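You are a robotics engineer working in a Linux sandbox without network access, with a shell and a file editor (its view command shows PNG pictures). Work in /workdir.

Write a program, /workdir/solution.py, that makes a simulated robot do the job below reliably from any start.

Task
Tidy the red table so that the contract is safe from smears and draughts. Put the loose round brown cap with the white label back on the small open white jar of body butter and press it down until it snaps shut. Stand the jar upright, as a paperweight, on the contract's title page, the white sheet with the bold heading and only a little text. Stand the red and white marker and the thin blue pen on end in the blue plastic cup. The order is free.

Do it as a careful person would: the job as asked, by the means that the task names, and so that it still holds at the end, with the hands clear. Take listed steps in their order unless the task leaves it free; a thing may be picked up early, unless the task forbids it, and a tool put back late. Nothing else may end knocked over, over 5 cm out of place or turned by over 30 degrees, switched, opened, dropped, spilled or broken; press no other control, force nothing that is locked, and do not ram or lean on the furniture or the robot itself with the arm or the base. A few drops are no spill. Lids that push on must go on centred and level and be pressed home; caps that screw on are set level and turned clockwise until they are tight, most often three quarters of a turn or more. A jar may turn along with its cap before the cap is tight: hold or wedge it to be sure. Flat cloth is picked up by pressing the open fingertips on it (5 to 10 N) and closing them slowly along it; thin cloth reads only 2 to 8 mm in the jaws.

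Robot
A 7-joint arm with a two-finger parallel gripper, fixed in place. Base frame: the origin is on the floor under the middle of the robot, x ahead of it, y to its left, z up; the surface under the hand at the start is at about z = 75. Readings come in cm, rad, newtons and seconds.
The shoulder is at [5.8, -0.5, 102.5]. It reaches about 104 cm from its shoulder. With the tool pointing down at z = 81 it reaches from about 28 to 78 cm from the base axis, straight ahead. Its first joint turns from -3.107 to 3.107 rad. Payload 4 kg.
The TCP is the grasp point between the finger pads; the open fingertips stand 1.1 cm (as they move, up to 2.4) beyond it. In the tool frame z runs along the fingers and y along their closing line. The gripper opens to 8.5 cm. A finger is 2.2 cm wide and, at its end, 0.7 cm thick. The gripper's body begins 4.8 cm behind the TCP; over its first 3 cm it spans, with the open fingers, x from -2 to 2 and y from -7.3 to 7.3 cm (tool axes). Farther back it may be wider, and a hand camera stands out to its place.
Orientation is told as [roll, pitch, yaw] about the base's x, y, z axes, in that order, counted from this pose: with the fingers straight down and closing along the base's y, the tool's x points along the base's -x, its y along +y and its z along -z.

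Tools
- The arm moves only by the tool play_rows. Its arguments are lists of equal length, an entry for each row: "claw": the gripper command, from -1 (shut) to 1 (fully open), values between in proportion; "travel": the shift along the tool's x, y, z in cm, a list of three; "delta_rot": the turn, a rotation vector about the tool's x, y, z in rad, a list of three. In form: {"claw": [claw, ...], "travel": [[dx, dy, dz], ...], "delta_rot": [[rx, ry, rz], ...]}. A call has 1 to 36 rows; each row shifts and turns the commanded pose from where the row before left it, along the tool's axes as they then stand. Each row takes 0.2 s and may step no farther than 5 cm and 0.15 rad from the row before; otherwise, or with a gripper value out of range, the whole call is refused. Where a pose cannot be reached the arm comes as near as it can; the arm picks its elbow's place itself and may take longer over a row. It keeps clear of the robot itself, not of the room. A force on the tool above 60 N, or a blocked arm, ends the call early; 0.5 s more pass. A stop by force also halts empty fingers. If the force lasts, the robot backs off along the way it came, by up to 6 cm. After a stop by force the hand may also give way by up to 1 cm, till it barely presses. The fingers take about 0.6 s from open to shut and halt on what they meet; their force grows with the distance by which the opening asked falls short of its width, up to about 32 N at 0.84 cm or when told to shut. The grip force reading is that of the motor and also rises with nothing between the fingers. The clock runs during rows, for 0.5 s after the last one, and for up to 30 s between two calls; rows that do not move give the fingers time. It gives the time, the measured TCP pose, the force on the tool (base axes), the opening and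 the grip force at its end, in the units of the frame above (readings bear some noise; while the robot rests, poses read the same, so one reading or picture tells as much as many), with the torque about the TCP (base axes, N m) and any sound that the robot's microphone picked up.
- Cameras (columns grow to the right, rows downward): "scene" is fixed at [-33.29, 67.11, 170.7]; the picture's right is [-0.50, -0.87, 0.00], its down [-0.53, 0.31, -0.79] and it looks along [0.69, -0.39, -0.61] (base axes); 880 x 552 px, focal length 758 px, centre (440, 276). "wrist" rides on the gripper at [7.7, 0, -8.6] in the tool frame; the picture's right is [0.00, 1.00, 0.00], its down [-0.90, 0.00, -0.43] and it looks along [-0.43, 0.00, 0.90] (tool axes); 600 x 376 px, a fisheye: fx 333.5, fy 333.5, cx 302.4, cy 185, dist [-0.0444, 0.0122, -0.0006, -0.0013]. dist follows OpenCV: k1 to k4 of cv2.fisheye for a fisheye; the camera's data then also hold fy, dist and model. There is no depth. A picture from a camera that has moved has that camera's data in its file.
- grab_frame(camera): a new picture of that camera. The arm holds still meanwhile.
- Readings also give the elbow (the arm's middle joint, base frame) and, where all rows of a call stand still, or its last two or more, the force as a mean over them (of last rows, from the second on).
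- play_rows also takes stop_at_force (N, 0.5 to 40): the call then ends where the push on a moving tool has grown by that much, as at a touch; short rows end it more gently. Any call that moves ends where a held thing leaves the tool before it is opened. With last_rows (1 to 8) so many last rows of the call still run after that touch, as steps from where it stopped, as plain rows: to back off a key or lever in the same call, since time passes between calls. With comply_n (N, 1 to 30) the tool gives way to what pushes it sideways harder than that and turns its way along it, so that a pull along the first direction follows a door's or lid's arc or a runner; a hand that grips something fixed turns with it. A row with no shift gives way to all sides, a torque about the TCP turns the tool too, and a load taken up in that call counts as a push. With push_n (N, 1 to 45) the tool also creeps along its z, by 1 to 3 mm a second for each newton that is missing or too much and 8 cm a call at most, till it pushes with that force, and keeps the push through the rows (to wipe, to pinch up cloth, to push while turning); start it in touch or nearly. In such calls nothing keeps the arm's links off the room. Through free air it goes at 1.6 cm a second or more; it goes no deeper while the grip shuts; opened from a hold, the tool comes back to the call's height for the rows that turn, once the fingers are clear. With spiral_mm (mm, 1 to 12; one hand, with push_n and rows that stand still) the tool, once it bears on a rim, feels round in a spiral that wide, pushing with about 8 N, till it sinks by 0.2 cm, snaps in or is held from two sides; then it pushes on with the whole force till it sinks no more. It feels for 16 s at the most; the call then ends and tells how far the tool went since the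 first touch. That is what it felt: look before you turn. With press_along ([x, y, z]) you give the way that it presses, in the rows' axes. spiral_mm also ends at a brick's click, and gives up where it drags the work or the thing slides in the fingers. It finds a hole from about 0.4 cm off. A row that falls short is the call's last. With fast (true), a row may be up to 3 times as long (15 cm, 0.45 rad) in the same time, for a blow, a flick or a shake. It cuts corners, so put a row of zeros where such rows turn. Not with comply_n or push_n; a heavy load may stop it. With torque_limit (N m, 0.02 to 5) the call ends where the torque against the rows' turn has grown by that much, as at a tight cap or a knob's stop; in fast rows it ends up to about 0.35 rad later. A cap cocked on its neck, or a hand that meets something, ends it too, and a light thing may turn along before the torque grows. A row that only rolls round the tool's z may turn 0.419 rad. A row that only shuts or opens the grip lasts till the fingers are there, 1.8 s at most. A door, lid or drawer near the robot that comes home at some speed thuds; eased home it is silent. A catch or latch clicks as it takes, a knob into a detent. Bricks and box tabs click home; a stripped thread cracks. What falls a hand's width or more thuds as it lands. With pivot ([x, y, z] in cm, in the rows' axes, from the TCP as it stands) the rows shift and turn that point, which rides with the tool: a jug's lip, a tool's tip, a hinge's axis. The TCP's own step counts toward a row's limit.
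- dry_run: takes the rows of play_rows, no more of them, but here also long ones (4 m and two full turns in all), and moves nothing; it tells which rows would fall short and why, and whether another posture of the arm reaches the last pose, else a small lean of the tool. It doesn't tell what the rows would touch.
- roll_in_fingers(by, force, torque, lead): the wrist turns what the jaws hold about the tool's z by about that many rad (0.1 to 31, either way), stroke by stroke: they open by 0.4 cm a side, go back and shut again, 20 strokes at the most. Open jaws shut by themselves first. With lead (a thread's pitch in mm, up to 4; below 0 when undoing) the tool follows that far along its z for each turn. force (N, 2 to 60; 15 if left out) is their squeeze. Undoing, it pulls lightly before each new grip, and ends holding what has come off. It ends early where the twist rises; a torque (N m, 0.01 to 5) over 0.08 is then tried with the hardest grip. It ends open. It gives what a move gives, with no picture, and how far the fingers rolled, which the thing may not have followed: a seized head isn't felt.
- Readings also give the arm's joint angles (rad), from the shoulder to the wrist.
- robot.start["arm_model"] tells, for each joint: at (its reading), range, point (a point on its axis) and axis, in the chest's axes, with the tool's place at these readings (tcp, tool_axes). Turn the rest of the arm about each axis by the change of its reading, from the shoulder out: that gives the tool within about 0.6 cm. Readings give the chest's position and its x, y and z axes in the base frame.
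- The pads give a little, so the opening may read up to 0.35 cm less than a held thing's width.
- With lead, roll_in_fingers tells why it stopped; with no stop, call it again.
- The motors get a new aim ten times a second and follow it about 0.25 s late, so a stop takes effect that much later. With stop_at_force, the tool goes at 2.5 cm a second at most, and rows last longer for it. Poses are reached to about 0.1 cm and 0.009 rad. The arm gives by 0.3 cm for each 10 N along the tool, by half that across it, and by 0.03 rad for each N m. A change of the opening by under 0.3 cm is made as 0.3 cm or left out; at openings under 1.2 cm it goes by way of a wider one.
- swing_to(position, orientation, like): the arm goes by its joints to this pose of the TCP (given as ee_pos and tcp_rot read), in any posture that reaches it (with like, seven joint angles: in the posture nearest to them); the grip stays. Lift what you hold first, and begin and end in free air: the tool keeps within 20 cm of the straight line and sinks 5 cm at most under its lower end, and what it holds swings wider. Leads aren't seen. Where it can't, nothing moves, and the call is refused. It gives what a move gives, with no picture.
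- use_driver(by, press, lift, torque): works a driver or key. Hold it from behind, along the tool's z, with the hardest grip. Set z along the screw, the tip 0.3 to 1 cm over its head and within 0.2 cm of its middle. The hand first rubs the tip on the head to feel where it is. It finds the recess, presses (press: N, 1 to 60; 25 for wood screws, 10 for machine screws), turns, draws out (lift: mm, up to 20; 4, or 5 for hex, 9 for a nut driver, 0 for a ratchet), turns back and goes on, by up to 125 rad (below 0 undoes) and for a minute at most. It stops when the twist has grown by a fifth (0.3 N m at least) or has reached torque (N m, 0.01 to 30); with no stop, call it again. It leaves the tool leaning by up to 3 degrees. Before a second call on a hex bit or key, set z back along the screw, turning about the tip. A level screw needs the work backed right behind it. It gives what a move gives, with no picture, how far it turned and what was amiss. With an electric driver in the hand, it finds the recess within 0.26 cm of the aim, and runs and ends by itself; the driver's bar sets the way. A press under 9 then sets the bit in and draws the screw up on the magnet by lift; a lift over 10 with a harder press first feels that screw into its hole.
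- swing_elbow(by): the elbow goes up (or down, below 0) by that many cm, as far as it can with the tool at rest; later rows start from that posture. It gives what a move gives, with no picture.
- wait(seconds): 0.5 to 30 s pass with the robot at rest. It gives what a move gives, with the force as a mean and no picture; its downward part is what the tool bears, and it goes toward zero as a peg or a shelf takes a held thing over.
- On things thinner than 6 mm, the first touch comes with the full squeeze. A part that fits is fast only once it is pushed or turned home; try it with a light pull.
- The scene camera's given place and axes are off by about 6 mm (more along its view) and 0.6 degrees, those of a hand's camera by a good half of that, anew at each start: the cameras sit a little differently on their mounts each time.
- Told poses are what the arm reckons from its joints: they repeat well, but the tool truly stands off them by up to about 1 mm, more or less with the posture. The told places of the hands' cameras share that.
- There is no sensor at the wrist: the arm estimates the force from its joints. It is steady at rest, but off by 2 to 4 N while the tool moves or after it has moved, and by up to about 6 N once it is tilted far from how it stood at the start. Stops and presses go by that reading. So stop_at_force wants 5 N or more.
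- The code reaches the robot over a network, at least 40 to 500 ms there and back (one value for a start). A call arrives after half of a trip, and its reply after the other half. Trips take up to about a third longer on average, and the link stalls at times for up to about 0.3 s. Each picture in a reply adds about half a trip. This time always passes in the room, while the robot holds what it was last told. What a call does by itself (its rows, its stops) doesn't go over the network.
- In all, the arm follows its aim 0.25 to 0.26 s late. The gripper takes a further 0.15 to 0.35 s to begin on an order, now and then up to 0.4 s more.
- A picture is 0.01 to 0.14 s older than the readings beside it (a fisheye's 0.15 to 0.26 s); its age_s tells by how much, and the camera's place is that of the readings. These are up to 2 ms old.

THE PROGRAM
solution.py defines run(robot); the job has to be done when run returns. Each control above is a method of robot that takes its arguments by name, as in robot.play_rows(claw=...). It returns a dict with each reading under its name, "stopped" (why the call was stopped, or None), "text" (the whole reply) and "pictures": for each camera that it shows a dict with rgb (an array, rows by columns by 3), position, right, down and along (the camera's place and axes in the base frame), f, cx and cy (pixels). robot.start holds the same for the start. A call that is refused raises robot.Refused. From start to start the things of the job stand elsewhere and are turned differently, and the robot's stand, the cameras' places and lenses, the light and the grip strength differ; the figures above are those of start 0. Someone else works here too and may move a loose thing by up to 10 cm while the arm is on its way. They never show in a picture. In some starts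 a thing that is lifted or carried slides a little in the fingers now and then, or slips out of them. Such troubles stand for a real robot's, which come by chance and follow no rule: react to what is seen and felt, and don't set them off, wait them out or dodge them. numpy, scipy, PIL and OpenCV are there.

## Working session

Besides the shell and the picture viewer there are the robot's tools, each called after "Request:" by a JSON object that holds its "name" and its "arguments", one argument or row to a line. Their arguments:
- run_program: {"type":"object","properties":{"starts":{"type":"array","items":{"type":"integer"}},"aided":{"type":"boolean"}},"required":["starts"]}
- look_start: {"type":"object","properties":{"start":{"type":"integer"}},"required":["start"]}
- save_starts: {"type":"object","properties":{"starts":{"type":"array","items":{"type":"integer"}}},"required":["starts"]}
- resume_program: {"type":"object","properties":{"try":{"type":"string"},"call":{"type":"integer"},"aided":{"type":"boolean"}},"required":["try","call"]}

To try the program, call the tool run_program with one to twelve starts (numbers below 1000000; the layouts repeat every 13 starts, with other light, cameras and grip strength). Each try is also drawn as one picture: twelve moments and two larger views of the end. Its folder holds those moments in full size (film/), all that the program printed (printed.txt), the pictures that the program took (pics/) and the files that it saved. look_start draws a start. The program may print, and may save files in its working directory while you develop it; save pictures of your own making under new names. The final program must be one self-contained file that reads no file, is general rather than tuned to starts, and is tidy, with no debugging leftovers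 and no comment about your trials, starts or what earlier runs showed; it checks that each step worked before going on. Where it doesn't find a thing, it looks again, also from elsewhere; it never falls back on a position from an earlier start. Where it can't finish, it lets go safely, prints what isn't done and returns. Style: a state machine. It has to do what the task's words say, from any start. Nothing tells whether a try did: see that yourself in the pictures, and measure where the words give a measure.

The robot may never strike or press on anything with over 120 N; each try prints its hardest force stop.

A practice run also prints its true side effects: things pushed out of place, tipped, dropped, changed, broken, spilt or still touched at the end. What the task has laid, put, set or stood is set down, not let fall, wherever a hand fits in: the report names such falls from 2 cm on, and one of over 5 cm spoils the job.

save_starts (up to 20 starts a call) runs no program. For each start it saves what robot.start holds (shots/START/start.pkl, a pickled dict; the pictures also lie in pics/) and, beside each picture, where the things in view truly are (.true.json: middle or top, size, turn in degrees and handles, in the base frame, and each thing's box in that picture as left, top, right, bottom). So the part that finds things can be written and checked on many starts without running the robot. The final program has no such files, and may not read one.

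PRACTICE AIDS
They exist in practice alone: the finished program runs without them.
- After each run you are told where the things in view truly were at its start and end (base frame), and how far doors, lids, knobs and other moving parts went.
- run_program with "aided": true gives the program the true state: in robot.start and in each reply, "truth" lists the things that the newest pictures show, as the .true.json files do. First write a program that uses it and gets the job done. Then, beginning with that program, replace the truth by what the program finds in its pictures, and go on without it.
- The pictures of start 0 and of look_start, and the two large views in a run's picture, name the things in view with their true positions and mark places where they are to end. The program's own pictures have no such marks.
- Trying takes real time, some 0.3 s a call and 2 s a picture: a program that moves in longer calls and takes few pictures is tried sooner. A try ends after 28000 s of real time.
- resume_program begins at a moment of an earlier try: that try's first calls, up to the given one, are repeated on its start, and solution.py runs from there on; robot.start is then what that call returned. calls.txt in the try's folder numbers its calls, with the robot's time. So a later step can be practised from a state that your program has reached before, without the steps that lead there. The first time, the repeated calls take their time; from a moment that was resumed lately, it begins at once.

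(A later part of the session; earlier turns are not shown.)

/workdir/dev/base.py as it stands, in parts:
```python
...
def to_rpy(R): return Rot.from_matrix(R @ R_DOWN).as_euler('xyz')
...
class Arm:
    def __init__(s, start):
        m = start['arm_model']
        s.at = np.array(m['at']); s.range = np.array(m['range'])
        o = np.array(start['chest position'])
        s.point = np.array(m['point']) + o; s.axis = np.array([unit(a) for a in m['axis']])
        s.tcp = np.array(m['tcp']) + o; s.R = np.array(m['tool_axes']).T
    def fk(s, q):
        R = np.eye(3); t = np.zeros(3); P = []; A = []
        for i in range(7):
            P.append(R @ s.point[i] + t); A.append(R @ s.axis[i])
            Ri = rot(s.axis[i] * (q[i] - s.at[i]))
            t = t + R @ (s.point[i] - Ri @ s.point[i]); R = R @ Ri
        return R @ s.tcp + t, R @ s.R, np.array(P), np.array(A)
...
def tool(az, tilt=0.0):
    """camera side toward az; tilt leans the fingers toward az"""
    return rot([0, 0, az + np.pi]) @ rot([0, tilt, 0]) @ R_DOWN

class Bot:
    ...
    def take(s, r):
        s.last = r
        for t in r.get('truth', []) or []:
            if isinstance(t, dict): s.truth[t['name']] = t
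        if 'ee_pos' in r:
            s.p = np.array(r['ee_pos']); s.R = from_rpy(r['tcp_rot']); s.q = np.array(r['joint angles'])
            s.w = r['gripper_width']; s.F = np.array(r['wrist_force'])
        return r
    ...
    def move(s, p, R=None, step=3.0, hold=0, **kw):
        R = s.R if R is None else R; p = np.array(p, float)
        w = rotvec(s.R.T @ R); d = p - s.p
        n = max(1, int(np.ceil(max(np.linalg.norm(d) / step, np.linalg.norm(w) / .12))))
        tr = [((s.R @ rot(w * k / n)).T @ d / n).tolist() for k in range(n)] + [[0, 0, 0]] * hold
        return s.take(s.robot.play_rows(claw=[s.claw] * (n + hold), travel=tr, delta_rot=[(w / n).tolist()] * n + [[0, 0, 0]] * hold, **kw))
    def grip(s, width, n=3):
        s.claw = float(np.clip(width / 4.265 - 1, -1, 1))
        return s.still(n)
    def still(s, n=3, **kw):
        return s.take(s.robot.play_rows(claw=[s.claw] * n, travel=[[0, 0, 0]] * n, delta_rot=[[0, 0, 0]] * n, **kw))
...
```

View /tmp/w.png

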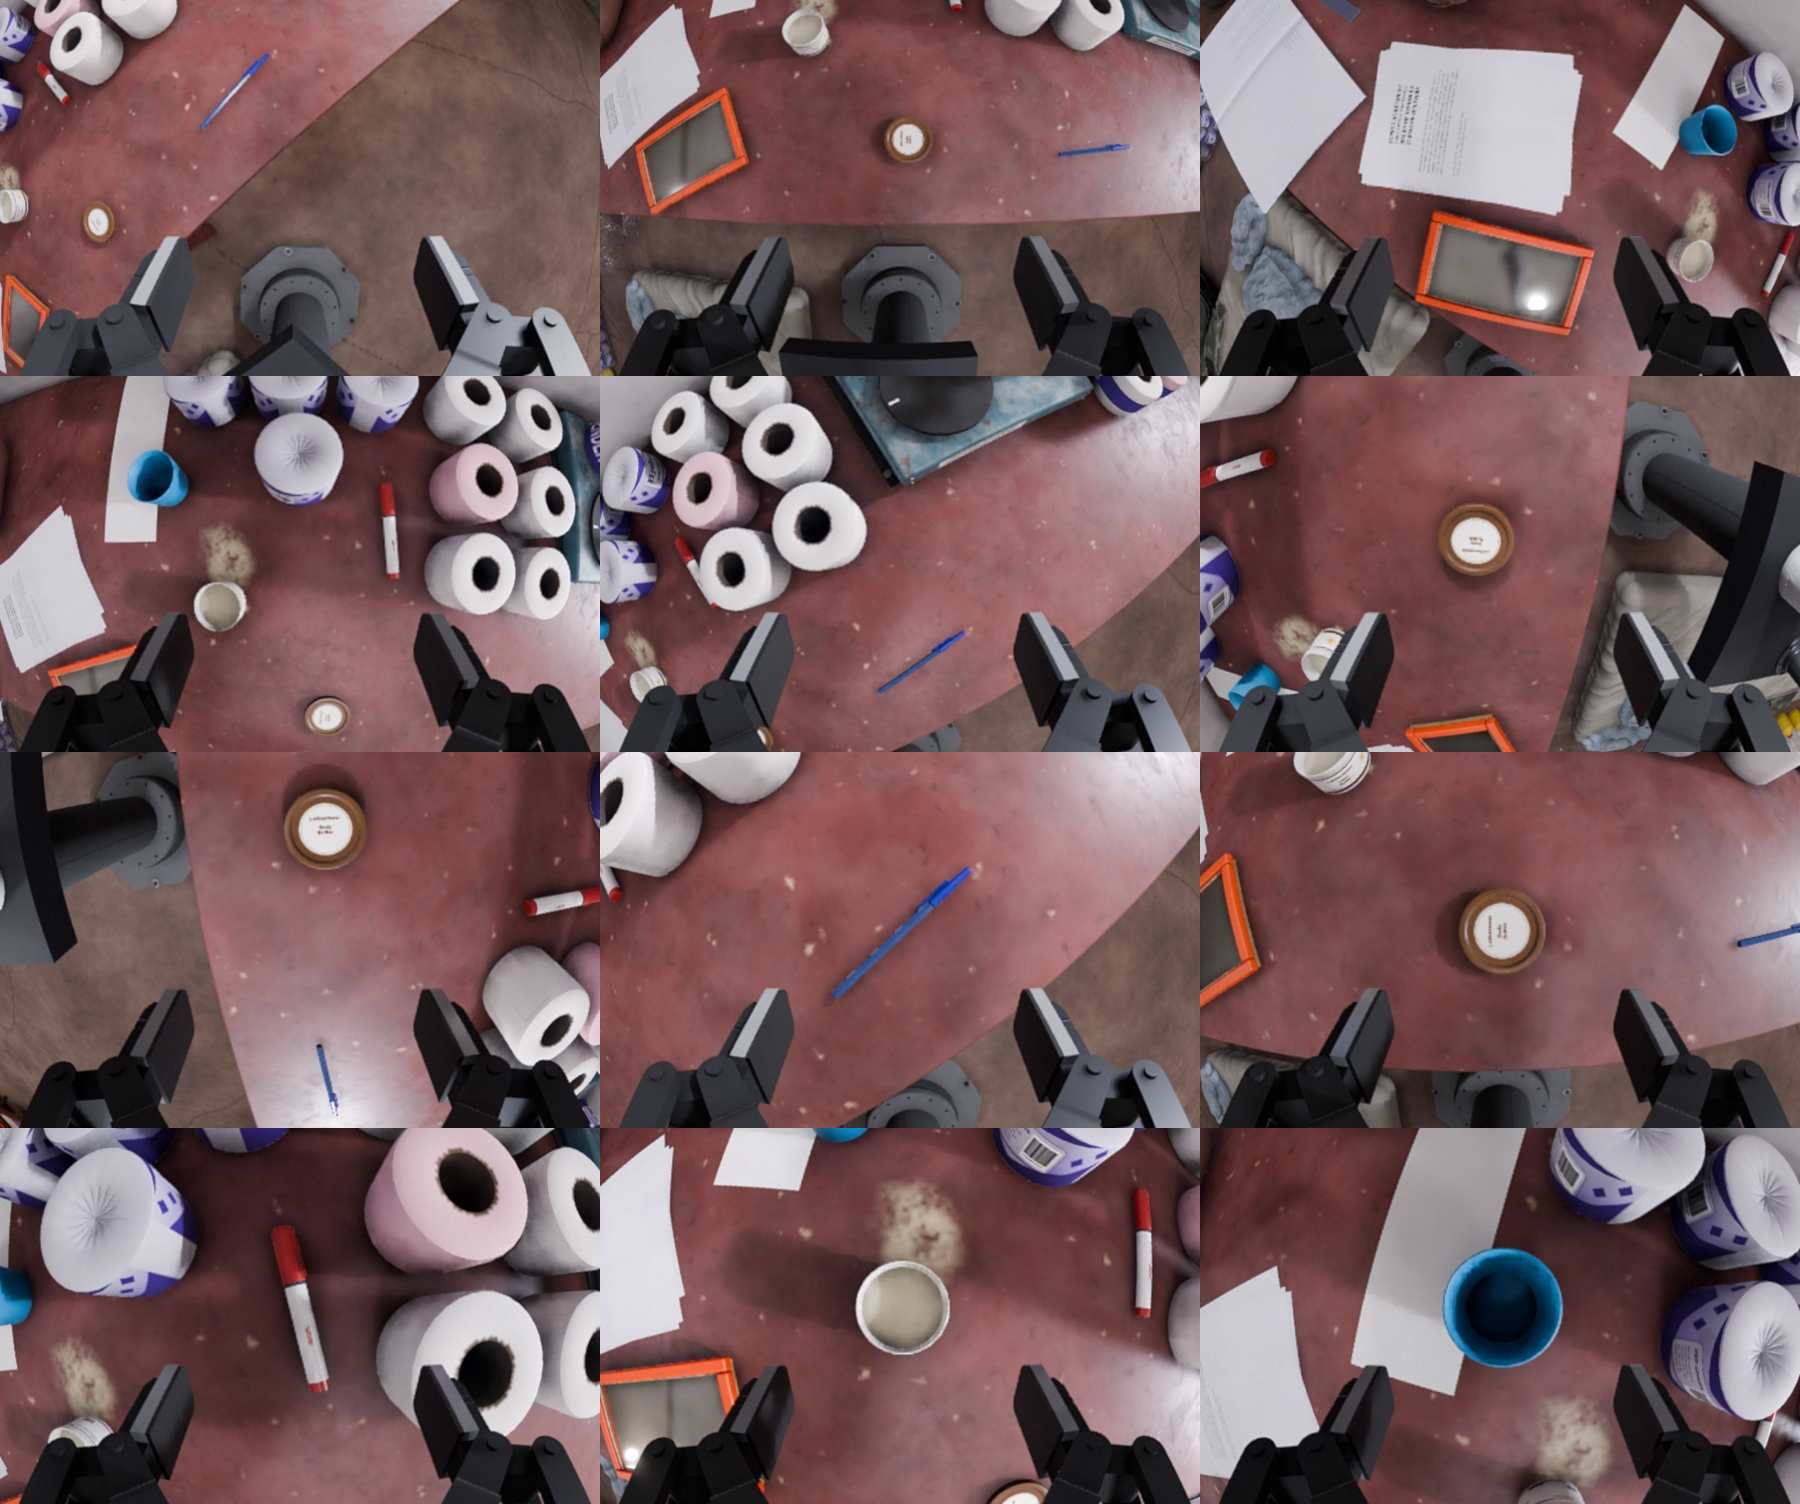

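```bash
cd /workdir; mkdir -p src; cat > src/a_head.py <<'EOF'
"""Tidy the red table: cap the jar, stand it on the title page, stand both pens in the cup.

The program is a state machine.  It surveys the table with the wrist camera, picks the next
thing that is not done, does it, and surveys again, so that every step is checked by sight.
Lengths are in cm, angles in rad and places in the base frame unless a name says otherwise.
"""
import itertools
from collections import Counter, namedtuple

import cv2
import numpy as np
from scipy import ndimage
from scipy.optimize import least_squares
from scipy.sparse import coo_matrix
from scipy.sparse.csgraph import dijkstra
from scipy.spatial import cKDTree
from scipy.spatial.transform import Rotation

TABLE = 75.0
UP = np.array([0.0, 0.0, 1.0])
POINTING_DOWN = np.diag([-1.0, 1.0, -1.0])
CAMERA_IN_TOOL = np.array([7.7, 0.0, -8.6])
CAMERA_LEAN = 0.44                  # the tool's lean at which the wrist camera looks straight down
FULL_OPEN = 8.53
WORK_AREA = (20.0, 104.0, -66.0, 84.0)

CAP_RADIUS, CAP_HEIGHT, LABEL_RADIUS = 3.6, 0.92, 2.1
JAR_RADIUS, JAR_HEIGHT, SHUT_JAR_HEIGHT = 3.2, 4.9, 5.3
CUP_RADIUS, CUP_FOOT_RADIUS, CUP_HEIGHT, CUP_FLOOR = 3.55, 2.7, 7.5, 0.5
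PAGE_WIDTH, PAGE_LENGTH = 21.0, 29.7
PenSize = namedtuple("PenSize", "length radius")
PENS = {"marker": PenSize(13.5, 0.9), "pen": PenSize(15.3, 0.42)}


# ---------------------------------------------------------------------------------- geometry

def unit(v):
    v = np.asarray(v, float)
    return v / np.linalg.norm(v, axis=-1, keepdims=True)


def turn(rotvec):
    return Rotation.from_rotvec(rotvec).as_matrix()


def rotvec_of(matrix):
    return Rotation.from_matrix(matrix).as_rotvec()


def about(axis, angle):
    """Rotation matrices about the base's x (0), y (1) or z (2)."""
    angle = np.asarray(angle, float)
    i, j = (axis + 1) % 3, (axis + 2) % 3
    m = np.zeros(angle.shape + (3, 3))
    m[..., axis, axis] = 1.0
    m[..., i, i] = m[..., j, j] = np.cos(angle)
    m[..., j, i], m[..., i, j] = np.sin(angle), -np.sin(angle)
    return m


def apply(matrix, v):
    return np.einsum("...ij,...j->...i", matrix, v)


def heading(azimuth):
    return np.stack([np.cos(azimuth), np.sin(azimuth), np.zeros_like(azimuth, float)], -1)


def azimuth_of(v):
    return np.arctan2(v[..., 1], v[..., 0])


def wrap(angle):
    return (angle + np.pi) % (2 * np.pi) - np.pi


def tool_axes(azimuth, lean=0.0):
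    """The tool with its camera toward `azimuth` and its fingers leaning that way by `lean`."""
    return about(2, np.add(azimuth, np.pi)) @ about(1, lean) @ POINTING_DOWN


def at_height(place, height):
    return np.array([place[0], place[1], TABLE + height])


def gap_between(a, b):
    return float(np.hypot(a[0] - b[0], a[1] - b[1]))


def circle(centre, radius, count=48):
    return centre + radius * heading(np.arange(count) * 2 * np.pi / count)


def finger_reach(opening):
    """How far the fingertips stand beyond the TCP."""
    return np.interp(opening, [0, 2, 4, 6.4, 7.2, 8.5], [2.4, 2.4, 2.25, 1.83, 1.56, 1.08])


def finger_balls(opening):
    """The fingers and their links as balls: rows of x, y, z, radius in the tool frame."""
    half, tip = opening / 2, finger_reach(opening)
    pads = [(x, half + 0.55, tip - z, 0.65) for x in (-0.5, 0.5) for z in (0.65, 1.6, 2.6, 3.6)]
    joint = np.array([half + 2.5, tip - 4.9])
    knuckle = np.array([5.4 + 0.12 * opening, -6.6 - 0.025 * opening ** 2])
    links = [(x, *(joint + (knuckle - joint) * s), 1.0) for x in (-0.6, 0.6) for s in (0, 0.33, 0.67, 1)]
    inner = [(x, half + 1.0, tip - 4.6, 0.95) for x in (-1.0, 1.0)]
    side = np.array(pads + links + inner)
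    return np.vstack([side, side * [1, -1, 1, 1]])


def hand_balls(opening):
    """The whole hand with its cameras and the wrist as balls."""
    body = [(0, -2, -7, 2.4), (0, 2, -7, 2.4), (8.2, 0, -9.8, 1.9), (5, 0, -11.3, 1.2),
            (-4.3, 0, -9.5, 1.8), (-4.3, 0, -11, 1.8)]
    body += [(5.7, y, -15.2, 2.2) for y in (-3, 0, 3)]
    body += [(0, 0, z, 4.2) for z in (-12.5, -16, -20, -24, -28, -31)]
    return np.vstack([finger_balls(opening), body])


class Arm:
    """Closed-form kinematics of the shoulder-elbow-wrist arm, for judging and choosing postures."""

    SWIVELS = np.radians([0, 15, -15, 30, -30, 45, -45])

    def __init__(self, start):
        model = start["arm_model"]
        points = np.array(model["point"]) + start["chest position"]
        tcp = np.array(model["tcp"]) + start["chest position"]
        self.shoulder = np.array([points[0][0], points[0][1], points[1][2]])
        self.upper, self.fore, self.hand = np.linalg.norm(np.diff([*points[1::2], tcp], axis=0), axis=1)
        self.limits = np.array(model["range"])

    def azimuth(self, place):
        return azimuth_of(np.asarray(place) - self.shoulder)

    def joints(self, place, axes, swivel):
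        """Joint angles with the elbow up and swung aside by `swivel`, and their room to the limits."""
        line = place - self.hand * axes[..., 2] - self.shoulder
        span = np.linalg.norm(line, axis=-1)
        along = line / span[..., None]
        side = unit(np.cross(UP, along))
        lift = np.cos(swivel) * np.cross(along, side) + np.sin(swivel) * side
        spread = np.clip((self.upper ** 2 + span ** 2 - self.fore ** 2) / (2 * self.upper * span), -1, 1)
        upper = spread[..., None] * along + np.sqrt(1 - spread ** 2)[..., None] * lift
        forward = np.sign((upper[..., :2] * along[..., :2]).sum(-1))
        q1 = azimuth_of(upper * forward[..., None])
        q2 = forward * np.arccos(upper[..., 2])
        frame = about(2, q1) @ about(1, q2)
        fore = apply(frame.swapaxes(-1, -2), unit(line - self.upper * upper))
        q3, q4 = -azimuth_of(fore), np.arccos(np.clip(fore[..., 2], -1, 1))
        frame = frame @ about(2, -q3) @ about(1, q4)
        wrist = frame.swapaxes(-1, -2) @ axes @ np.diag([-1.0, -1.0, 1.0])
        bend = np.where(wrist[..., 0, 2] < 0, -1.0, 1.0)
        q5 = -np.arctan2(bend * wrist[..., 1, 2], bend * wrist[..., 0, 2])
        q6 = bend * np.arccos(np.clip(wrist[..., 2, 2], -1, 1))
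        q7 = -np.arctan2(bend * wrist[..., 2, 1], -bend * wrist[..., 2, 0])
        q = np.stack([q1, q2, q3, q4, q5, q6, q7], -1)
        room = np.minimum(q - self.limits[:, 0], self.limits[:, 1] - q)
        room[..., 3] = np.minimum(room[..., 3], (self.upper + self.fore - 0.3 - span) / 8)
        return q, room.min(-1)

    def posture(self, place, axes):
        """The plainest posture that keeps away from the joint limits."""
        options = [self.joints(place, axes, swivel) for swivel in self.SWIVELS]
        merit = [min(room, 0.3) - 0.1 * abs(swivel) for (_, room), swivel in zip(options, self.SWIVELS)]
        return options[int(np.argmax(merit))][0]

    def room(self, place, axes):
        """Room to the joint limits with the elbow up; below zero the pose is out of reach."""
        return self.joints(place, axes, 0.0)[1]

EOF
cat > src/b_view.py <<'EOF'

# ---------------------------------------------------------------------------------- pictures

class Grid:
    """Square cells on a level plane; rows run along x and columns along y."""

    def __init__(self, area, step):
        self.step, self.corner = step, np.array([area[0], area[2]])
        self.x, self.y = np.meshgrid(np.arange(area[0], area[1], step), np.arange(area[2], area[3], step),
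                                     indexing="ij")

    @classmethod
    def around(cls, place, reach, step):
        return cls((place[0] - reach, place[0] + reach, place[1] - reach, place[1] + reach), step)

    def points(self, height):
        return np.dstack([self.x, self.y, np.full_like(self.x, TABLE + height)])

    def place(self, cell):
        return self.corner + np.asarray(cell) * self.step

    def cell(self, place):
        return (np.asarray(place)[..., :2] - self.corner) / self.step


class View:
    """A wrist camera picture with its fisheye model and its colour layers."""

    def __init__(self, picture, opening, mount):
        self.told_place = np.array(picture["position"], float)
        self.told_axes = np.column_stack([picture[k] for k in ("right", "down", "along")])
        self.focal = np.array([picture["f"], picture.get("fy", picture["f"])])
        self.centre = np.array([picture["cx"], picture["cy"]])
        self.lens = np.append(np.array(picture["dist"])[::-1], 1.0)
        self.remount(mount)
        self.rgb = cv2.GaussianBlur(picture["rgb"].astype(np.float32), (0, 0), 0.7)
        self.open_sight = self.beside_fingers(opening)
        red, green, blue = cv2.split(self.rgb)
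        level = self.rgb.max(2) + 12
        self.redness = (red - np.maximum(green, blue)) / level
        self.yellowness = (green - blue) / level
        reddish = (self.redness > 0.15) & (np.abs(self.yellowness) < 0.08) & (self.open_sight > 0)
        if reddish.any():
            self.yellowness -= np.median(self.yellowness[reddish])
        self.blueness = (blue - red) / level
        self.paleness = self.rgb.min(2)

    def remount(self, mount):
        """Correct the told pose by the mount's error: a shift and a turn in the camera's axes."""
        self.place = self.told_place + self.told_axes @ mount[:3]
        self.axes = self.told_axes @ turn(mount[3:6])

    def beside_fingers(self, opening):
        mask = np.ones(self.rgb.shape[:2], np.float32)
        camera = np.array([[0, 1, 0], [-np.cos(CAMERA_LEAN), 0, -np.sin(CAMERA_LEAN)],
                           [-np.sin(CAMERA_LEAN), 0, np.cos(CAMERA_LEAN)]])
        for *ball, radius in finger_balls(opening):
            local = camera @ (ball - CAMERA_IN_TOOL)
            size = self.focal[0] * (radius + 0.55) / np.linalg.norm(local)
            cv2.circle(mask, tuple(int(c) for c in self.image_of(local)), int(size), 0, -1)
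        return mask

    def image_of(self, local):
        off = np.hypot(local[..., 0], local[..., 1]) + 1e-9
        angle = np.minimum(np.arctan2(off, local[..., 2]), 1.4)
        return self.centre + self.focal * local[..., :2] * (angle * np.polyval(self.lens, angle ** 2) / off)[..., None]

    def pixels(self, points):
        return self.image_of((points - self.place) @ self.axes)

    def rays(self, pixels):
        flat = (pixels - self.centre) / self.focal
        bent = np.linalg.norm(flat, axis=-1) + 1e-9
        angle = bent
        for _ in range(5):
            angle = bent / np.polyval(self.lens, angle ** 2)
        return np.concatenate([flat * (np.sin(angle) / bent)[..., None], np.cos(angle)[..., None]], -1) @ self.axes.T

    def onto(self, pixels, height):
        """Where the pixels' rays meet the level plane `height` above the table."""
        rays = self.rays(pixels)
        return self.place + rays * ((TABLE + height - self.place[2]) / np.minimum(rays[..., 2], -0.02))[..., None]

    @staticmethod
    def read(layer, pixels):
        flat = pixels.astype(np.float32).reshape(-1, pixels.shape[-2], 2)
        values = cv2.remap(layer.astype(np.float32), flat, None, cv2.INTER_LINEAR)
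        return values.reshape(pixels.shape[:-1] + layer.shape[2:])

    def sees(self, pixels):
        return self.read(self.open_sight, pixels) > 0.99

    def bare_table(self):
        """Pixels in the table's colour, its small specks included."""
        red = (self.redness > 0.11) & (self.redness < 0.52) & (np.abs(self.yellowness) < 0.06)
        return cv2.morphologyEx(red.astype(np.uint8), cv2.MORPH_CLOSE, np.ones((5, 5), np.uint8))


def peaks(score, least, spacing):
    """Cells where the score is locally highest, best first."""
    cells = np.argwhere((score > least) & (score == ndimage.maximum_filter(score, spacing)))
    return cells[np.argsort(-score[tuple(cells.T)])]


def table_specks(view):
    """Pixels of the small light specks in the table's paint."""
    grid = Grid((25, 90, -45, 45), 0.12)
    pixels = view.pixels(grid.points(0))
    green = np.log(view.read(view.rgb[..., 1], pixels) + 10)
    spot = cv2.GaussianBlur(green, (0, 0), 2.0) - cv2.GaussianBlur(green, (0, 0), 5.0)
    bare = view.read(view.bare_table() * view.open_sight, pixels)
    usable = (cv2.blur(bare, (27, 27)) > 0.93) & (ndimage.minimum_filter(view.sees(pixels), 27))
    cells = [c for c in peaks(spot, 0.025, 13) if usable[tuple(c)] and 0 < min(*c, *(spot.shape - c - 1))]
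    exact = []
    for i, j in cells:
        lines = spot[i - 1:i + 2, j], spot[i, j - 1:j + 2]
        shift = [0.5 * (a - c) / min(a - 2 * b + c, -1e-9) for a, b, c in lines]
        exact.append(at_height(grid.place(np.add((i, j), shift)), 0))
    return view.pixels(np.reshape(exact, (-1, 3)))


def calibrate(views):
    """The camera mount's error, from making the table's specks agree between the views."""
    specks = [table_specks(view) for view in views]
    spread = np.array([0.3, 0.3, 0.3, 0.006, 0.006, 0.006])
    mount = np.zeros(6)

    def places(trial):
        for view in views:
            view.remount(trial)
        return [view.onto(pixels, 0)[:, :2] for view, pixels in zip(views, specks)]

    def misfit(trial, pairs):
        now = places(trial)
        return np.concatenate([(now[a][i] - now[b][j]).ravel() / 0.06 for a, i, b, j in pairs] + [trial / spread])

    for tolerance in (1.6, 0.6, 0.25):
        now, pairs = places(mount), []
        for a, b in itertools.combinations(range(len(views)), 2):
            if len(now[a]) and len(now[b]):
                distance, nearest = cKDTree(now[b]).query(now[a])
                pairs.append((a, np.flatnonzero(distance < tolerance), b, nearest[distance < tolerance]))
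        mount = least_squares(misfit, mount, args=(pairs,), x_scale=spread, loss="soft_l1").x
    for view in views:
        view.remount(mount)
    return mount

EOF
cat > dev/build.sh <<'EOF'
#!/bin/bash
cd /workdir; cat src/[a-z]_*.py > dev/sol.py
EOF
chmod +x dev/build.sh; dev/build.sh
cat > /tmp/t.py <<'EOF'
import sys; sys.path.insert(0,'/workdir/dev')
from sol import *
import base, pickle, time
np.set_printoptions(precision=3,suppress=True,linewidth=200)
d=pickle.load(open('/workdir/shots/13/start.pkl','rb'))
A=Arm(d); B=base.Arm(d)
for p,R in [([57,20,100.],tool_axes(.3,.44)),([35,-20,80.],tool_axes(2.3,-.3)),([70,20,86.],tool_axes(.3,1.2)),([42,30,113.],tool_axes(.7,.44))]:
    for sw in (0,.4):
        q,room=A.joints(np.array(p),R,sw); t,Rc,_,_=B.fk(q); print(q,room,t-p,np.abs(Rc-R).max())
for s in range(1,13):
    L=pickle.load(open(f'runs/004_start{s}/log.pkl','rb'))
    t0=time.time()
    V=[View(l['pic'],l['w'],np.zeros(6)) for l in L if l['tag'] in ('survey','cal')]
    m=calibrate(V)
    V2=[View(l['pic'],l['w'],np.zeros(6)) for l in L[-6:-1]]+[View(l['pic'],l['w'],np.zeros(6)) for l in L[:2]]
    m2=calibrate(V2)
    v=View(L[1]['pic'],8.5,m); R=L[1]['R']; p=L[1]['p']
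    tips=v.pixels(p+np.array([[1.1,-4.265,1.08],[1.1,4.265,1.08]])@R.T)
    g=v.rgb[...,1]
    print(s,[len(table_specks(v)) for v in V],m[:3],m[3:]*1e3,'|',(m2-m)[:3],(m2-m)[3:]*1e3,tips.ravel().round(1),round(time.time()-t0,1))
    im=L[1]['pic']['rgb'].copy()
    crops=[]
    for t in tips:
        c=cv2.resize(im[225:275,int(t[0]//100==1)*-235+400:][:,:50],None,fx=4,fy=4,interpolation=cv2.INTER_CUBIC)
        cv2.circle(c,(int((t[0]-(400-235*int(t[0]//100==1))+.5)*4),int((t[1]-225+.5)*4)),2,(0,255,0),-1); crops.append(c)
    globals().setdefault('C',[]).append(np.hstack(crops))
from PIL import Image
Image.fromarray(np.vstack([np.hstack(C[4*k:4*k+4]) for k in range(3)])).save('/tmp/w.png')
EOF
python3 /tmp/t.py
```

```text
[ 0.397  0.33   0.     1.712  0.067  0.662 -0.141] 0.8184615003172739 [-0.062  0.124  0.005] 6.51859069628058e-05
[ 1.014  0.444  0.884  1.712 -0.54   0.744  0.374] 0.8184615003172748 [ 0.774  0.592 -0.412] 8.427098459795612e-05
[-0.522  0.465 -0.     2.434 -1.14  -0.102 -2.31 ] 0.09677532529768662 [0.079 0.085 0.012] 7.69660652493176e-05
[ 0.039  0.579  0.758  2.434  1.433 -0.31   1.399] 0.09677532529768662 [ 0.718 -0.19  -0.489] 7.377588363688403e-05
[ 0.305  0.911 -0.     2.072 -0.006 -1.042  0.001] 0.4586836950480566 [-0.04   0.132  0.003] 0.0001403683393539218
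[ 0.647  0.98   0.483  2.072  0.098 -1.06  -0.44 ] 0.4586836950480562 [ 0.277  0.193 -0.504] 0.00011842612624562541
[ 0.693  0.058 -0.     1.624 -0.004  1.02   0.008] 0.9068045600154953 [-0.097  0.099  0.006] 6.929348750772668e-05
[ 1.888  0.26   1.505  1.624 -0.418  1.089  0.377] 0.9068045600154957 [ 0.635  1.532 -0.318] 0.0001225058986150107
1 [142, 150, 47, 83, 56, 107, 69] [ 0.054 -0.314 -0.26 ] [-1.503  5.034  2.514] | [0.237 0.162 0.044] [ 0.253 -0.092  4.1  ] [187.1 237.6 414.  237.6] 2.1
2 [74, 116, 30, 62, 43, 82, 66] [-0.25   0.269 -0.65 ] [ 1.511  7.124 -5.882] | [0.133 0.089 0.131] [-2.504  0.988  2.638] [196.8 223.1 417.9 223.8] 1.9
3 [105, 104, 33, 69, 46, 76, 58] [ 0.579  0.089 -0.16 ] [ 3.348  5.149 -0.393] | [-0.148  0.039 -0.034] [-1.488  2.291 -0.601] [172.5 231.8 401.5 232.9] 1.6
4 [87, 113, 57, 63, 32, 81, 54] [ 0.15  -0.005 -0.635] [0.455 0.241 1.236] | [0.182 0.152 0.003] [0.708 0.551 3.345] [188.7 232.1 410.1 232.6] 1.9
5 [73, 91, 33, 53, 31, 63, 55] [ 0.11   0.003 -0.535] [-0.953  0.537  7.64 ] | [ 0.011 -0.044 -0.064] [ 0.092 -0.087 -0.042] [189.7 232.  412.9 230.3] 1.9
6 [101, 111, 30, 79, 39, 91, 66] [ 0.195 -0.111  0.333] [-1.448  0.534 -0.242] | [-0.278  0.06  -0.052] [-0.568  1.917 -3.945] [177.5 239.  414.8 239.7] 2.0
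7 [104, 115, 28, 72, 37, 89, 84] [ 0.053  0.181 -0.041] [-3.597 -3.19   2.836] | [ 0.072 -0.191  0.046] [-3.64  -1.489  1.076] [184.5 228.4 417.2 228.2] 2.1
8 [102, 108, 48, 75, 58, 92, 67] [ 0.36 -0.19 -0.14] [ 2.905 -1.764  9.88 ] | [0.252 0.072 0.008] [0.143 1.347 5.204] [182.  238.9 411.8 237.9] 1.6
9 [87, 100, 53, 66, 48, 91, 54] [0.109 0.416 0.517] [-6.26  -1.986 -1.198] | [-0.063 -0.091 -0.051] [-1.795  1.112 -0.125] [179.8 220.4 422.6 220.9] 1.8
10 [72, 105, 48, 58, 32, 70, 55] [ 0.039  0.135 -0.16 ] [-3.162  2.689  6.306] | [ 0.147 -0.071 -0.031] [-0.874  0.199  3.394] [187.  230.3 416.8 229.2] 2.2
11 [124, 142, 30, 67, 51, 90, 69] [-0.007 -0.154  0.528] [-5.832  2.713 -0.225] | [-0.031  0.466  0.129] [5.526 0.243 1.065] [178.8 239.2 420.6 239. ] 1.7
12 [84, 100, 27, 49, 38, 70, 53] [0.115 0.235 0.434] [ 4.251 -2.566 -2.042] | [-0.038 -0.075 -0.101] [-0.992  1.419  0.728] [179.  227.2 419.9 228.1] 1.8
```

View /tmp/w.png

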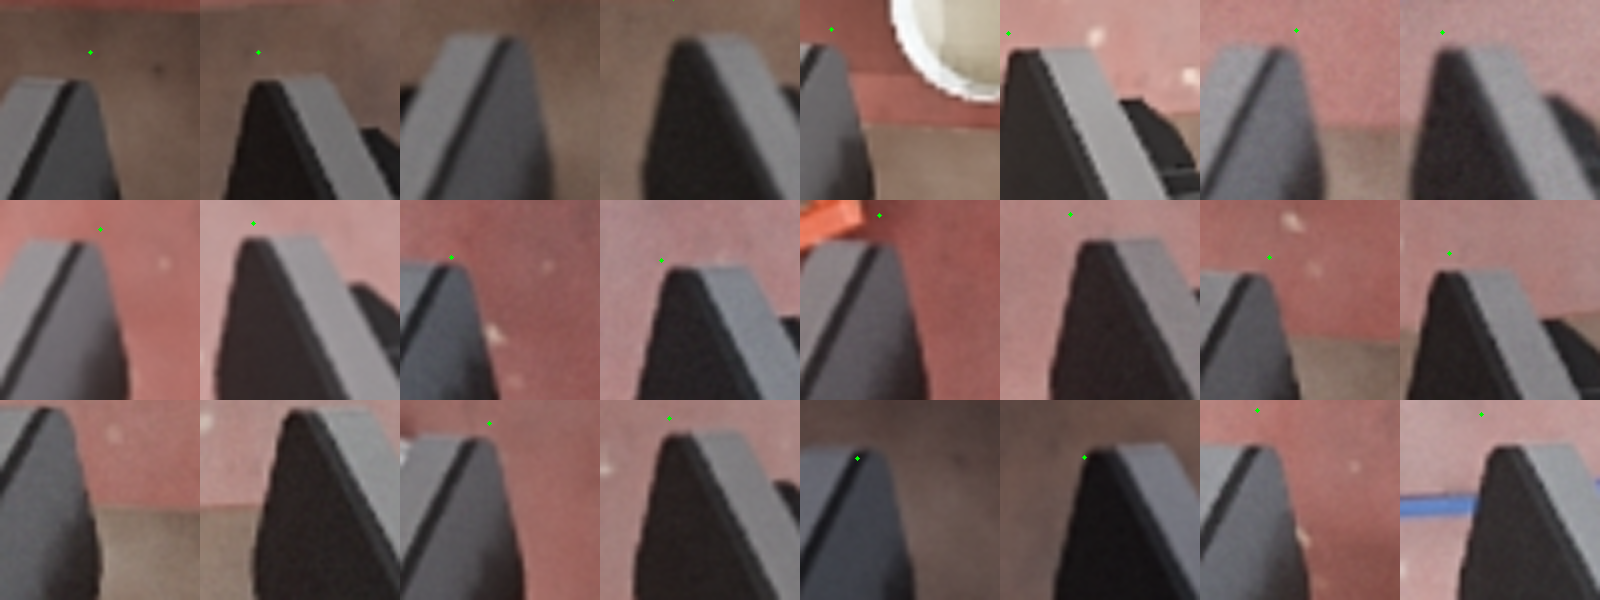

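```bash
cd /workdir; cat > /tmp/t.py <<'EOF'
import sys; sys.path.insert(0,'/workdir/dev')
from sol import *
import base, pickle, time
np.set_printoptions(precision=3,suppress=True,linewidth=200)
for s in (3,11):
    L=pickle.load(open(f'runs/004_start{s}/log.pkl','rb'))
    V=[View(l['pic'],l['w'],np.zeros(6)) for l in L]
    for l,v in list(zip(L,V))[:7]:
        print(l['tag'], l['R'].T@(v.told_place-l['p']), rotvec_of((l['R'].T@v.told_axes).T@(L[0]['R'].T@V[0].told_axes))*1e3, l['pic']['age_s'])
    m=calibrate(V[:7]); print(m)
    for v in V: v.remount(m)
    P=[v.onto(table_specks(v),0)[:,:2] for v in V[:9]]
    for a,b in itertools.combinations(range(9),2):
        d,j=cKDTree(P[b]).query(P[a]); k=d<.6
        if k.sum()>12:
            e=P[a][k]-P[b][j[k]]; print(a,b,k.sum(),np.median(e,0),1.48*np.median(np.abs(e-np.median(e,0)),0))
EOF
python3 /tmp/t.py
```

```text
survey [ 7.757 -0.054 -8.587] [-0.  0. -0.] 0.215
survey [ 7.725 -0.01  -8.595] [-0.494  1.615  0.561] 0.231
survey [ 7.732  0.033 -8.64 ] [-1.164  1.536  1.262] 0.207
survey [ 7.778 -0.037 -8.541] [0.053 0.913 1.89 ] 0.218
survey [ 7.762 -0.079 -8.603] [-0.086  0.345  0.336] 0.224
cal [ 7.618 -0.088 -8.61 ] [-1.299  1.157 -0.2  ] 0.225
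cal [ 7.721  0.072 -8.626] [-0.457  1.87   0.272] 0.208
[ 0.579  0.089 -0.16   0.003  0.005 -0.   ]
0 1 48 [ 0.018 -0.071] [0.03  0.039]
0 3 22 [ 0.019 -0.051] [0.091 0.068]
0 4 32 [ 0.042 -0.052] [0.048 0.081]
0 5 35 [ 0.029 -0.051] [0.056 0.055]
0 6 21 [ 0.021 -0.032] [0.051 0.036]
0 7 19 [0.129 0.   ] [0.064 0.053]
0 8 34 [0.111 0.088] [0.061 0.126]
1 3 18 [0.013 0.036] [0.05  0.028]
1 4 15 [0.027 0.024] [0.026 0.026]
1 5 29 [0.013 0.022] [0.047 0.032]
1 6 26 [0.008 0.05 ] [0.038 0.018]
1 7 13 [0.119 0.091] [0.051 0.04 ]
1 8 46 [0.079 0.114] [0.052 0.07 ]
2 3 22 [0.055 0.03 ] [0.054 0.089]
3 4 13 [ 0.037 -0.031] [0.047 0.107]
3 5 24 [ 0.001 -0.011] [0.071 0.039]
3 6 17 [0.014 0.011] [0.096 0.034]
5 6 28 [-0.014  0.027] [0.063 0.04 ]
5 8 29 [0.075 0.112] [0.062 0.065]
6 8 13 [0.068 0.056] [0.069 0.041]
survey [ 7.71   0.006 -8.595] [-0.  0. -0.] 0.237
survey [ 7.711  0.089 -8.59 ] [-0.065  1.982 -2.357] 0.226
survey [ 7.522 -0.033 -8.535] [ 2.046  1.236 -0.693] 0.25
survey [ 7.676  0.057 -8.563] [ 1.357 -0.775 -0.744] 0.234
survey [ 7.716  0.031 -8.596] [-0.594 -0.999 -2.18 ] 0.245
cal [ 7.744 -0.045 -8.59 ] [ 0.26   1.559 -0.636] 0.226
cal [ 7.68   0.094 -8.63 ] [ 2.362  2.081 -2.464] 0.251
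[-0.007 -0.154  0.528 -0.006  0.003 -0.   ]
0 1 50 [-0.075 -0.075] [0.055 0.075]
0 3 20 [ 0.048 -0.023] [0.065 0.059]
0 4 20 [-0.052  0.012] [0.068 0.094]
0 5 30 [-0.021 -0.031] [0.052 0.076]
0 6 28 [-0.024 -0.029] [0.034 0.052]
0 7 37 [-0.183  0.046] [0.068 0.084]
0 8 34 [-0.183  0.035] [0.078 0.077]
1 3 25 [0.098 0.021] [0.06  0.051]
1 4 14 [0.039 0.113] [0.033 0.049]
1 5 38 [0.05  0.042] [0.033 0.072]
1 6 28 [0.04  0.046] [0.048 0.042]
1 7 28 [-0.099  0.101] [0.047 0.069]
1 8 48 [-0.126  0.103] [0.06  0.032]
2 3 16 [-0.208 -0.05 ] [0.059 0.051]
3 5 27 [-0.063 -0.02 ] [0.06  0.097]
3 6 19 [-0.089 -0.018] [0.125 0.093]
3 8 16 [-0.205  0.085] [0.033 0.064]
4 7 13 [-0.11   0.029] [0.034 0.031]
5 6 29 [-0.018  0.022] [0.048 0.07 ]
5 8 19 [-0.157  0.054] [0.02  0.045]
6 7 14 [-0.123  0.018] [0.016 0.037]
6 8 18 [-0.155  0.044] [0.027 0.032]
7 8 16 [-0.03   0.018] [0.104 0.05 ]
```

```bash
cd /workdir && cat dev/sol.py > solution.py && cat >> solution.py <<'EOF'

def run(robot):
    np.set_printoptions(precision=3, suppress=True)
    arm = Arm(robot.start)
    def pose(r): return np.array(r['ee_pos']), Rotation.from_euler('xyz', r['tcp_rot']).as_matrix() @ POINTING_DOWN
    def shot(r):
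        v = View(robot.grab_frame(camera='wrist')['pictures']['wrist'], 8.5, np.zeros(6)); p, R = pose(r)
        return v, p, R
    def cmp(a, b):
        g = [x[0].rgb[20:220, 100:500, 1].copy() for x in (a, b)]
        s = cv2.phaseCorrelate(g[0], g[1], cv2.createHanningWindow((400, 200), cv2.CV_32F))[0]
        print('  px', np.array(s), 'cam', b[0].place - a[0].place, rotvec_of(a[0].axes.T @ b[0].axes) * 1e3, 'tcp', b[1] - a[1], 'rel', b[2].T @ (b[0].place - b[1]))
    for p, a in (([50, -20, 105], -.4), ([42, 35, 110], .7), ([50, 0, 92], 0), ([50, 0, 92], 1.5)):
        R = tool_axes(a, .44); p = np.array(p, float)
        r = robot.swing_to(position=p.tolist(), orientation=Rotation.from_matrix(R @ POINTING_DOWN).as_euler('xyz').tolist(), like=arm.posture(p, R).tolist())
        print(r['joint angles'])
        a0 = shot(r); a1 = shot(robot.wait(seconds=1)); a2 = shot(robot.wait(seconds=1)); cmp(a0, a1); cmp(a1, a2)
        r = robot.play_rows(claw=[1]*3, travel=[[0, 3, 0]]*3, delta_rot=[[0, 0, 0]]*3); print('rows')
        a0 = shot(r); a1 = shot(robot.wait(seconds=1)); cmp(a0, a1)
        r = robot.play_rows(claw=[1]*5, travel=[[0, -3, 0]]*3+[[0,0,0]]*2, delta_rot=[[0, 0, 0]]*5); print('rows hold')
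        a0 = shot(r); a1 = shot(robot.wait(seconds=1)); cmp(a0, a1); cmp(a2, a1)
EOF
```

```text
(no output)
```

Request:
{"name": "run_program", "arguments": {
  "starts": [11]
}}

```text
start 11: the program ran to its end; ended at 80 s after 56 calls; force stops 0; side effects: none; picture: runs/005_start11/film.png
truly, at the start (base frame, cm): body butter jar middle [68.9, 14.6, 77.5], turned -45.0 degrees; title contract sheet middle [65.2, 53.5, 75.1], its own corners [[62.9, 35.5, 75.1], [81.4, 45.3, 75.1], [67.5, 71.5, 75.1], [49.0, 61.7, 75.0]], 100% lying open; marker pen middle [80.3, -8.3, 75.9], turned 7.0 degrees; cup blue top [85.5, 24.3, 75.9], turned -130.0 degrees; pen middle [51.3, -32.7, 75.4], turned -83.0 degrees; jar cap middle [52.0, -1.0, 75.5], turned 0.0 degrees; plain toilet roll middle [75.0, -19.0, 79.9], turned -150.0 degrees
truly, at the end (base frame, cm): body butter jar middle [68.9, 14.6, 77.5], turned -45.0 degrees; title contract sheet middle [65.2, 53.5, 75.1], its own corners [[62.9, 35.5, 75.1], [81.4, 45.3, 75.1], [67.5, 71.5, 75.1], [49.0, 61.7, 75.0]], 100% lying open; marker pen middle [80.3, -8.3, 75.9], turned 7.0 degrees; cup blue top [85.5, 24.3, 75.9], turned -130.0 degrees; pen middle [51.3, -32.7, 75.4], turned -83.0 degrees; jar cap middle [52.0, -1.0, 75.5], turned 0.0 degrees; plain toilet roll middle [75.0, -19.0, 79.9], turned -150.0 degrees; mirror middle [50.8, 36.8, 76.1], turned 22.0 degrees; wrapped toilet roll middle [88.0, 5.0, 79.9], turned -15.0 degrees; plain toilet roll middle [74.0, -31.0, 79.9], turned 0.0 degrees; plain toilet roll middle [87.0, -19.5, 79.9], turned -80.0 degrees
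[-0.389, 0.134, 0.063, 1.799, -0.047, 0.768, 0.077]
  px [0.311 0.129] cam [0.   0.01 0.  ] [ 0.019  0.096 -0.315] tcp [0.03 0.02 0.02] rel [ 7.717  0.023 -8.588]
  px [-0.01   0.009] cam [0. 0. 0.] [ 0.   -0.05 -0.  ] tcp [0. 0. 0.] rel [ 7.717  0.023 -8.588]
rows
  px [ 0.179 -0.065] cam [0.01 0.02 0.02] [0.34  0.391 0.223] tcp [ 0.    0.04 -0.02] rel [ 7.745  0.035 -8.619]
rows hold
  px [-0.124  0.009] cam [0. 0. 0.] [ 0.046 -0.069 -0.112] tcp [-0.01 -0.03 -0.01] rel [ 7.715  0.002 -8.578]
  px [-0.363 -0.561] cam [-0.01  0.09 -0.03] [-0.593  2.201  0.542] tcp [-0.03  0.05 -0.02] rel [ 7.715  0.002 -8.578]
[0.752, 0.15, -0.052, 1.614, 0.066, 0.941, -0.131]
  px [ 0.212 -0.013] cam [ 0.    0.01 -0.01] [-0.202  0.095 -0.141] tcp [ 0.01 -0.01  0.  ] rel [ 7.706  0.074 -8.607]
  px [0.02 0.03] cam [ 0.   -0.01  0.  ] [-0.032  0.038  0.   ] tcp [0. 0. 0.] rel [ 7.7    0.082 -8.61 ]
rows
  px [-0.192  0.036] cam [ 0.01 -0.02  0.01] [0.182 0.284 0.36 ] tcp [ 0.    0.02 -0.01] rel [ 7.681  0.055 -8.608]
rows hold
  px [-0.044 -0.01 ] cam [ 0.01 -0.01 -0.01] [-0.082  0.038 -0.   ] tcp [0.   0.01 0.  ] rel [ 7.689  0.053 -8.593]
  px [-0.187  0.294] cam [0.04 0.02 0.02] [0.133 0.284 0.039] tcp [0.06 0.   0.04] rel [ 7.689  0.053 -8.593]
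[0.021, 0.232, 0.033, 2.178, -0.049, 0.29, 0.052]
  px [0.239 0.353] cam [ 0.    0.   -0.01] [-0.2  0.1  0. ] tcp [0.03 0.03 0.03] rel [ 7.701  0.063 -8.562]
  px [-0.006 -0.065] cam [0. 0. 0.] [ 0. -0.  0.] tcp [0. 0. 0.] rel [ 7.701  0.063 -8.562]
rows
  px [0.572 0.27 ] cam [-0.01  0.03 -0.01] [0.  0.2 0.1] tcp [ 0.05 -0.02 -0.03] rel [ 7.709  0.049 -8.602]
rows hold
  px [0.014 0.072] cam [0. 0. 0.] [ 0.1  0.  -0.1] tcp [0.   0.   0.01] rel [ 7.714  0.034 -8.586]
  px [-0.434  0.737] cam [ 0.04 -0.02 -0.03] [0.4   0.149 0.3  ] tcp [ 0.05 -0.04 -0.06] rel [ 7.714  0.034 -8.586]
[-0.314, 0.501, -0.023, 1.735, -0.48, 1.059, 2.058]
  px [-0.056 -0.027] cam [0. 0. 0.] [-0.096  0.104  0.05 ] tcp [0. 0. 0.] rel [ 7.648  0.059 -8.616]
  px [-0.069  0.017] cam [0.   0.   0.01] [0.004 0.1   0.001] tcp [0.   0.   0.01] rel [ 7.648  0.059 -8.616]
rows
  px [-0.745 -0.114] cam [ 0.    0.02 -0.01] [0.106 0.196 0.253] tcp [-0.02 -0.02  0.02] rel [ 7.675  0.033 -8.648]
rows hold
  px [0.036 0.031] cam [ 0.    0.   -0.01] [ 0.096 -0.103  0.05 ] tcp [0.01 0.   0.  ] rel [ 7.663  0.053 -8.62 ]
  px [-0.446  1.71 ] cam [ 0.01 -0.04  0.06] [ 5.706  2.578 -9.062] tcp [0.07 0.01 0.03] rel [ 7.663  0.053 -8.62 ]
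```

```bash
cd /workdir && cat dev/sol.py dev/base.py | sed 's/^class Arm:$/class ArmX:/' | awk '/^class ArmX:/{n++; if(n==1){print "class Arm2:"} else {print "class Arm:"}; next} {print}' > solution.py && cat >> solution.py <<'EOF'

def run(robot):
    np.set_printoptions(precision=2, suppress=True)
    b = Bot(robot); A = Arm2(robot.start)
    def sw(p, R):
        p = np.array(p, float); q = A.posture(p, R)
        b.take(robot.swing_to(position=p.tolist(), orientation=to_rpy(R).tolist(), like=q.tolist())); print('  q', q, b.q)
    def say(t): print(t, b.p, 'F', b.F, 'w', b.w, bool(b.last['stopped']), b.last.get('heard'))
    def tr(*ns):
        b.shot(); b.shot('scene')
        for n in ns: print('    ', n, {k: v for k, v in b.truth[n].items() if k in ('centre', 'tilt', 'yaw', 'foot_top_z')})
    C = lambda n: np.array(b.truth[n]['centre'])
    R = tool(0); cap = C('jar cap')
    sw([*cap[:2], 92], R); b.move([*cap[:2], 79], R); b.move([*cap[:2], 76.75], R, step=.5, stop_at_force=6); b.grip(0); b.move([*cap[:2], 84], R)
    for off in (.8, .6, .45, .3, .2, .1):
        jar = C('body butter jar'); t = jar[:2] + [off, 0]
        b.move([*t, 83], R); tr('jar cap', 'body butter jar'); b.move([*t, 79.5], R, step=.15, stop_at_force=6); say(f'touch {off}')
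        b.still(8, push_n=25); say('push'); tr('jar cap', 'body butter jar')
        if b.last.get('heard'): break
        b.move([*b.p[:2], 83], R)
    b.grip(8.5); b.move([*b.p[:2], 95], R)
    cup = C('plastic cup'); ca = np.arctan2(cup[1], cup[0] - 6)
    for n, L, r, al, g, side in (('marker pen', 13.5, .9, .55, 11, 1), ('pen', 15.3, .42, .35, 13, -1)):
        c = C(n); u = heading(np.radians(b.truth[n]['yaw']))
        if u[1] < 0: u = -u
        if n == 'marker pen' and u[0] > 0: u = -u
        ua = azimuth_of(u); R = tool_axes(ua + np.pi, -al)
        G = at_height(c + u * (L / 2 - g), r); hc = .12 + .95 * np.sin(al)
        p = G - R[:, 2] * (2.4 - (r - hc) / np.cos(al))
        b.grip(2 * r + 1.8); sw(p + [0, 0, 16], R); b.move(p + [0, 0, 2], R); tr(n); b.move(p - [0, 0, .6], R, step=.15, stop_at_force=5); say(f'table {p}')
        b.move(b.p + [0, 0, .12], R); b.grip(0); say('grip')
        tip = b.R.T @ (G + u * g - b.p); d = b.R.T @ u
        b.move(b.p + [0, 0, 14], R); say('lift'); tr(n)
        psi = ca + side * 1.0; lam = .19 if side > 0 else .25
        Rp = turn(np.cross(UP, heading(psi)) * lam) @ about(2, ca + np.pi) @ about(1, np.pi / 2) @ about(2, -ua) @ R
        T = at_height(cup + heading(psi) * .9, .5); pp = T - Rp @ tip
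        sw(pp + [0, 0, 9] - 11 * heading(ca), Rp); tr(n)
        b.move(pp + [0, 0, 9], Rp); b.move(pp + [0, 0, -1], Rp, step=.3, stop_at_force=5); say(f'floor {pp}'); tr(n, 'plastic cup')
        b.grip(2 * r + 1.5); tr(n); b.move(b.p - Rp[:, 2] * 6, Rp, step=1); b.move(b.p + [0, 0, 8], Rp); tr(n, 'plastic cup')
        sw([cup[0] - 3, cup[1], 102], tool_axes(ca, .44)); b.grip(8.5); tr(n, 'plastic cup')
EOF
```

```text
(no output)
```

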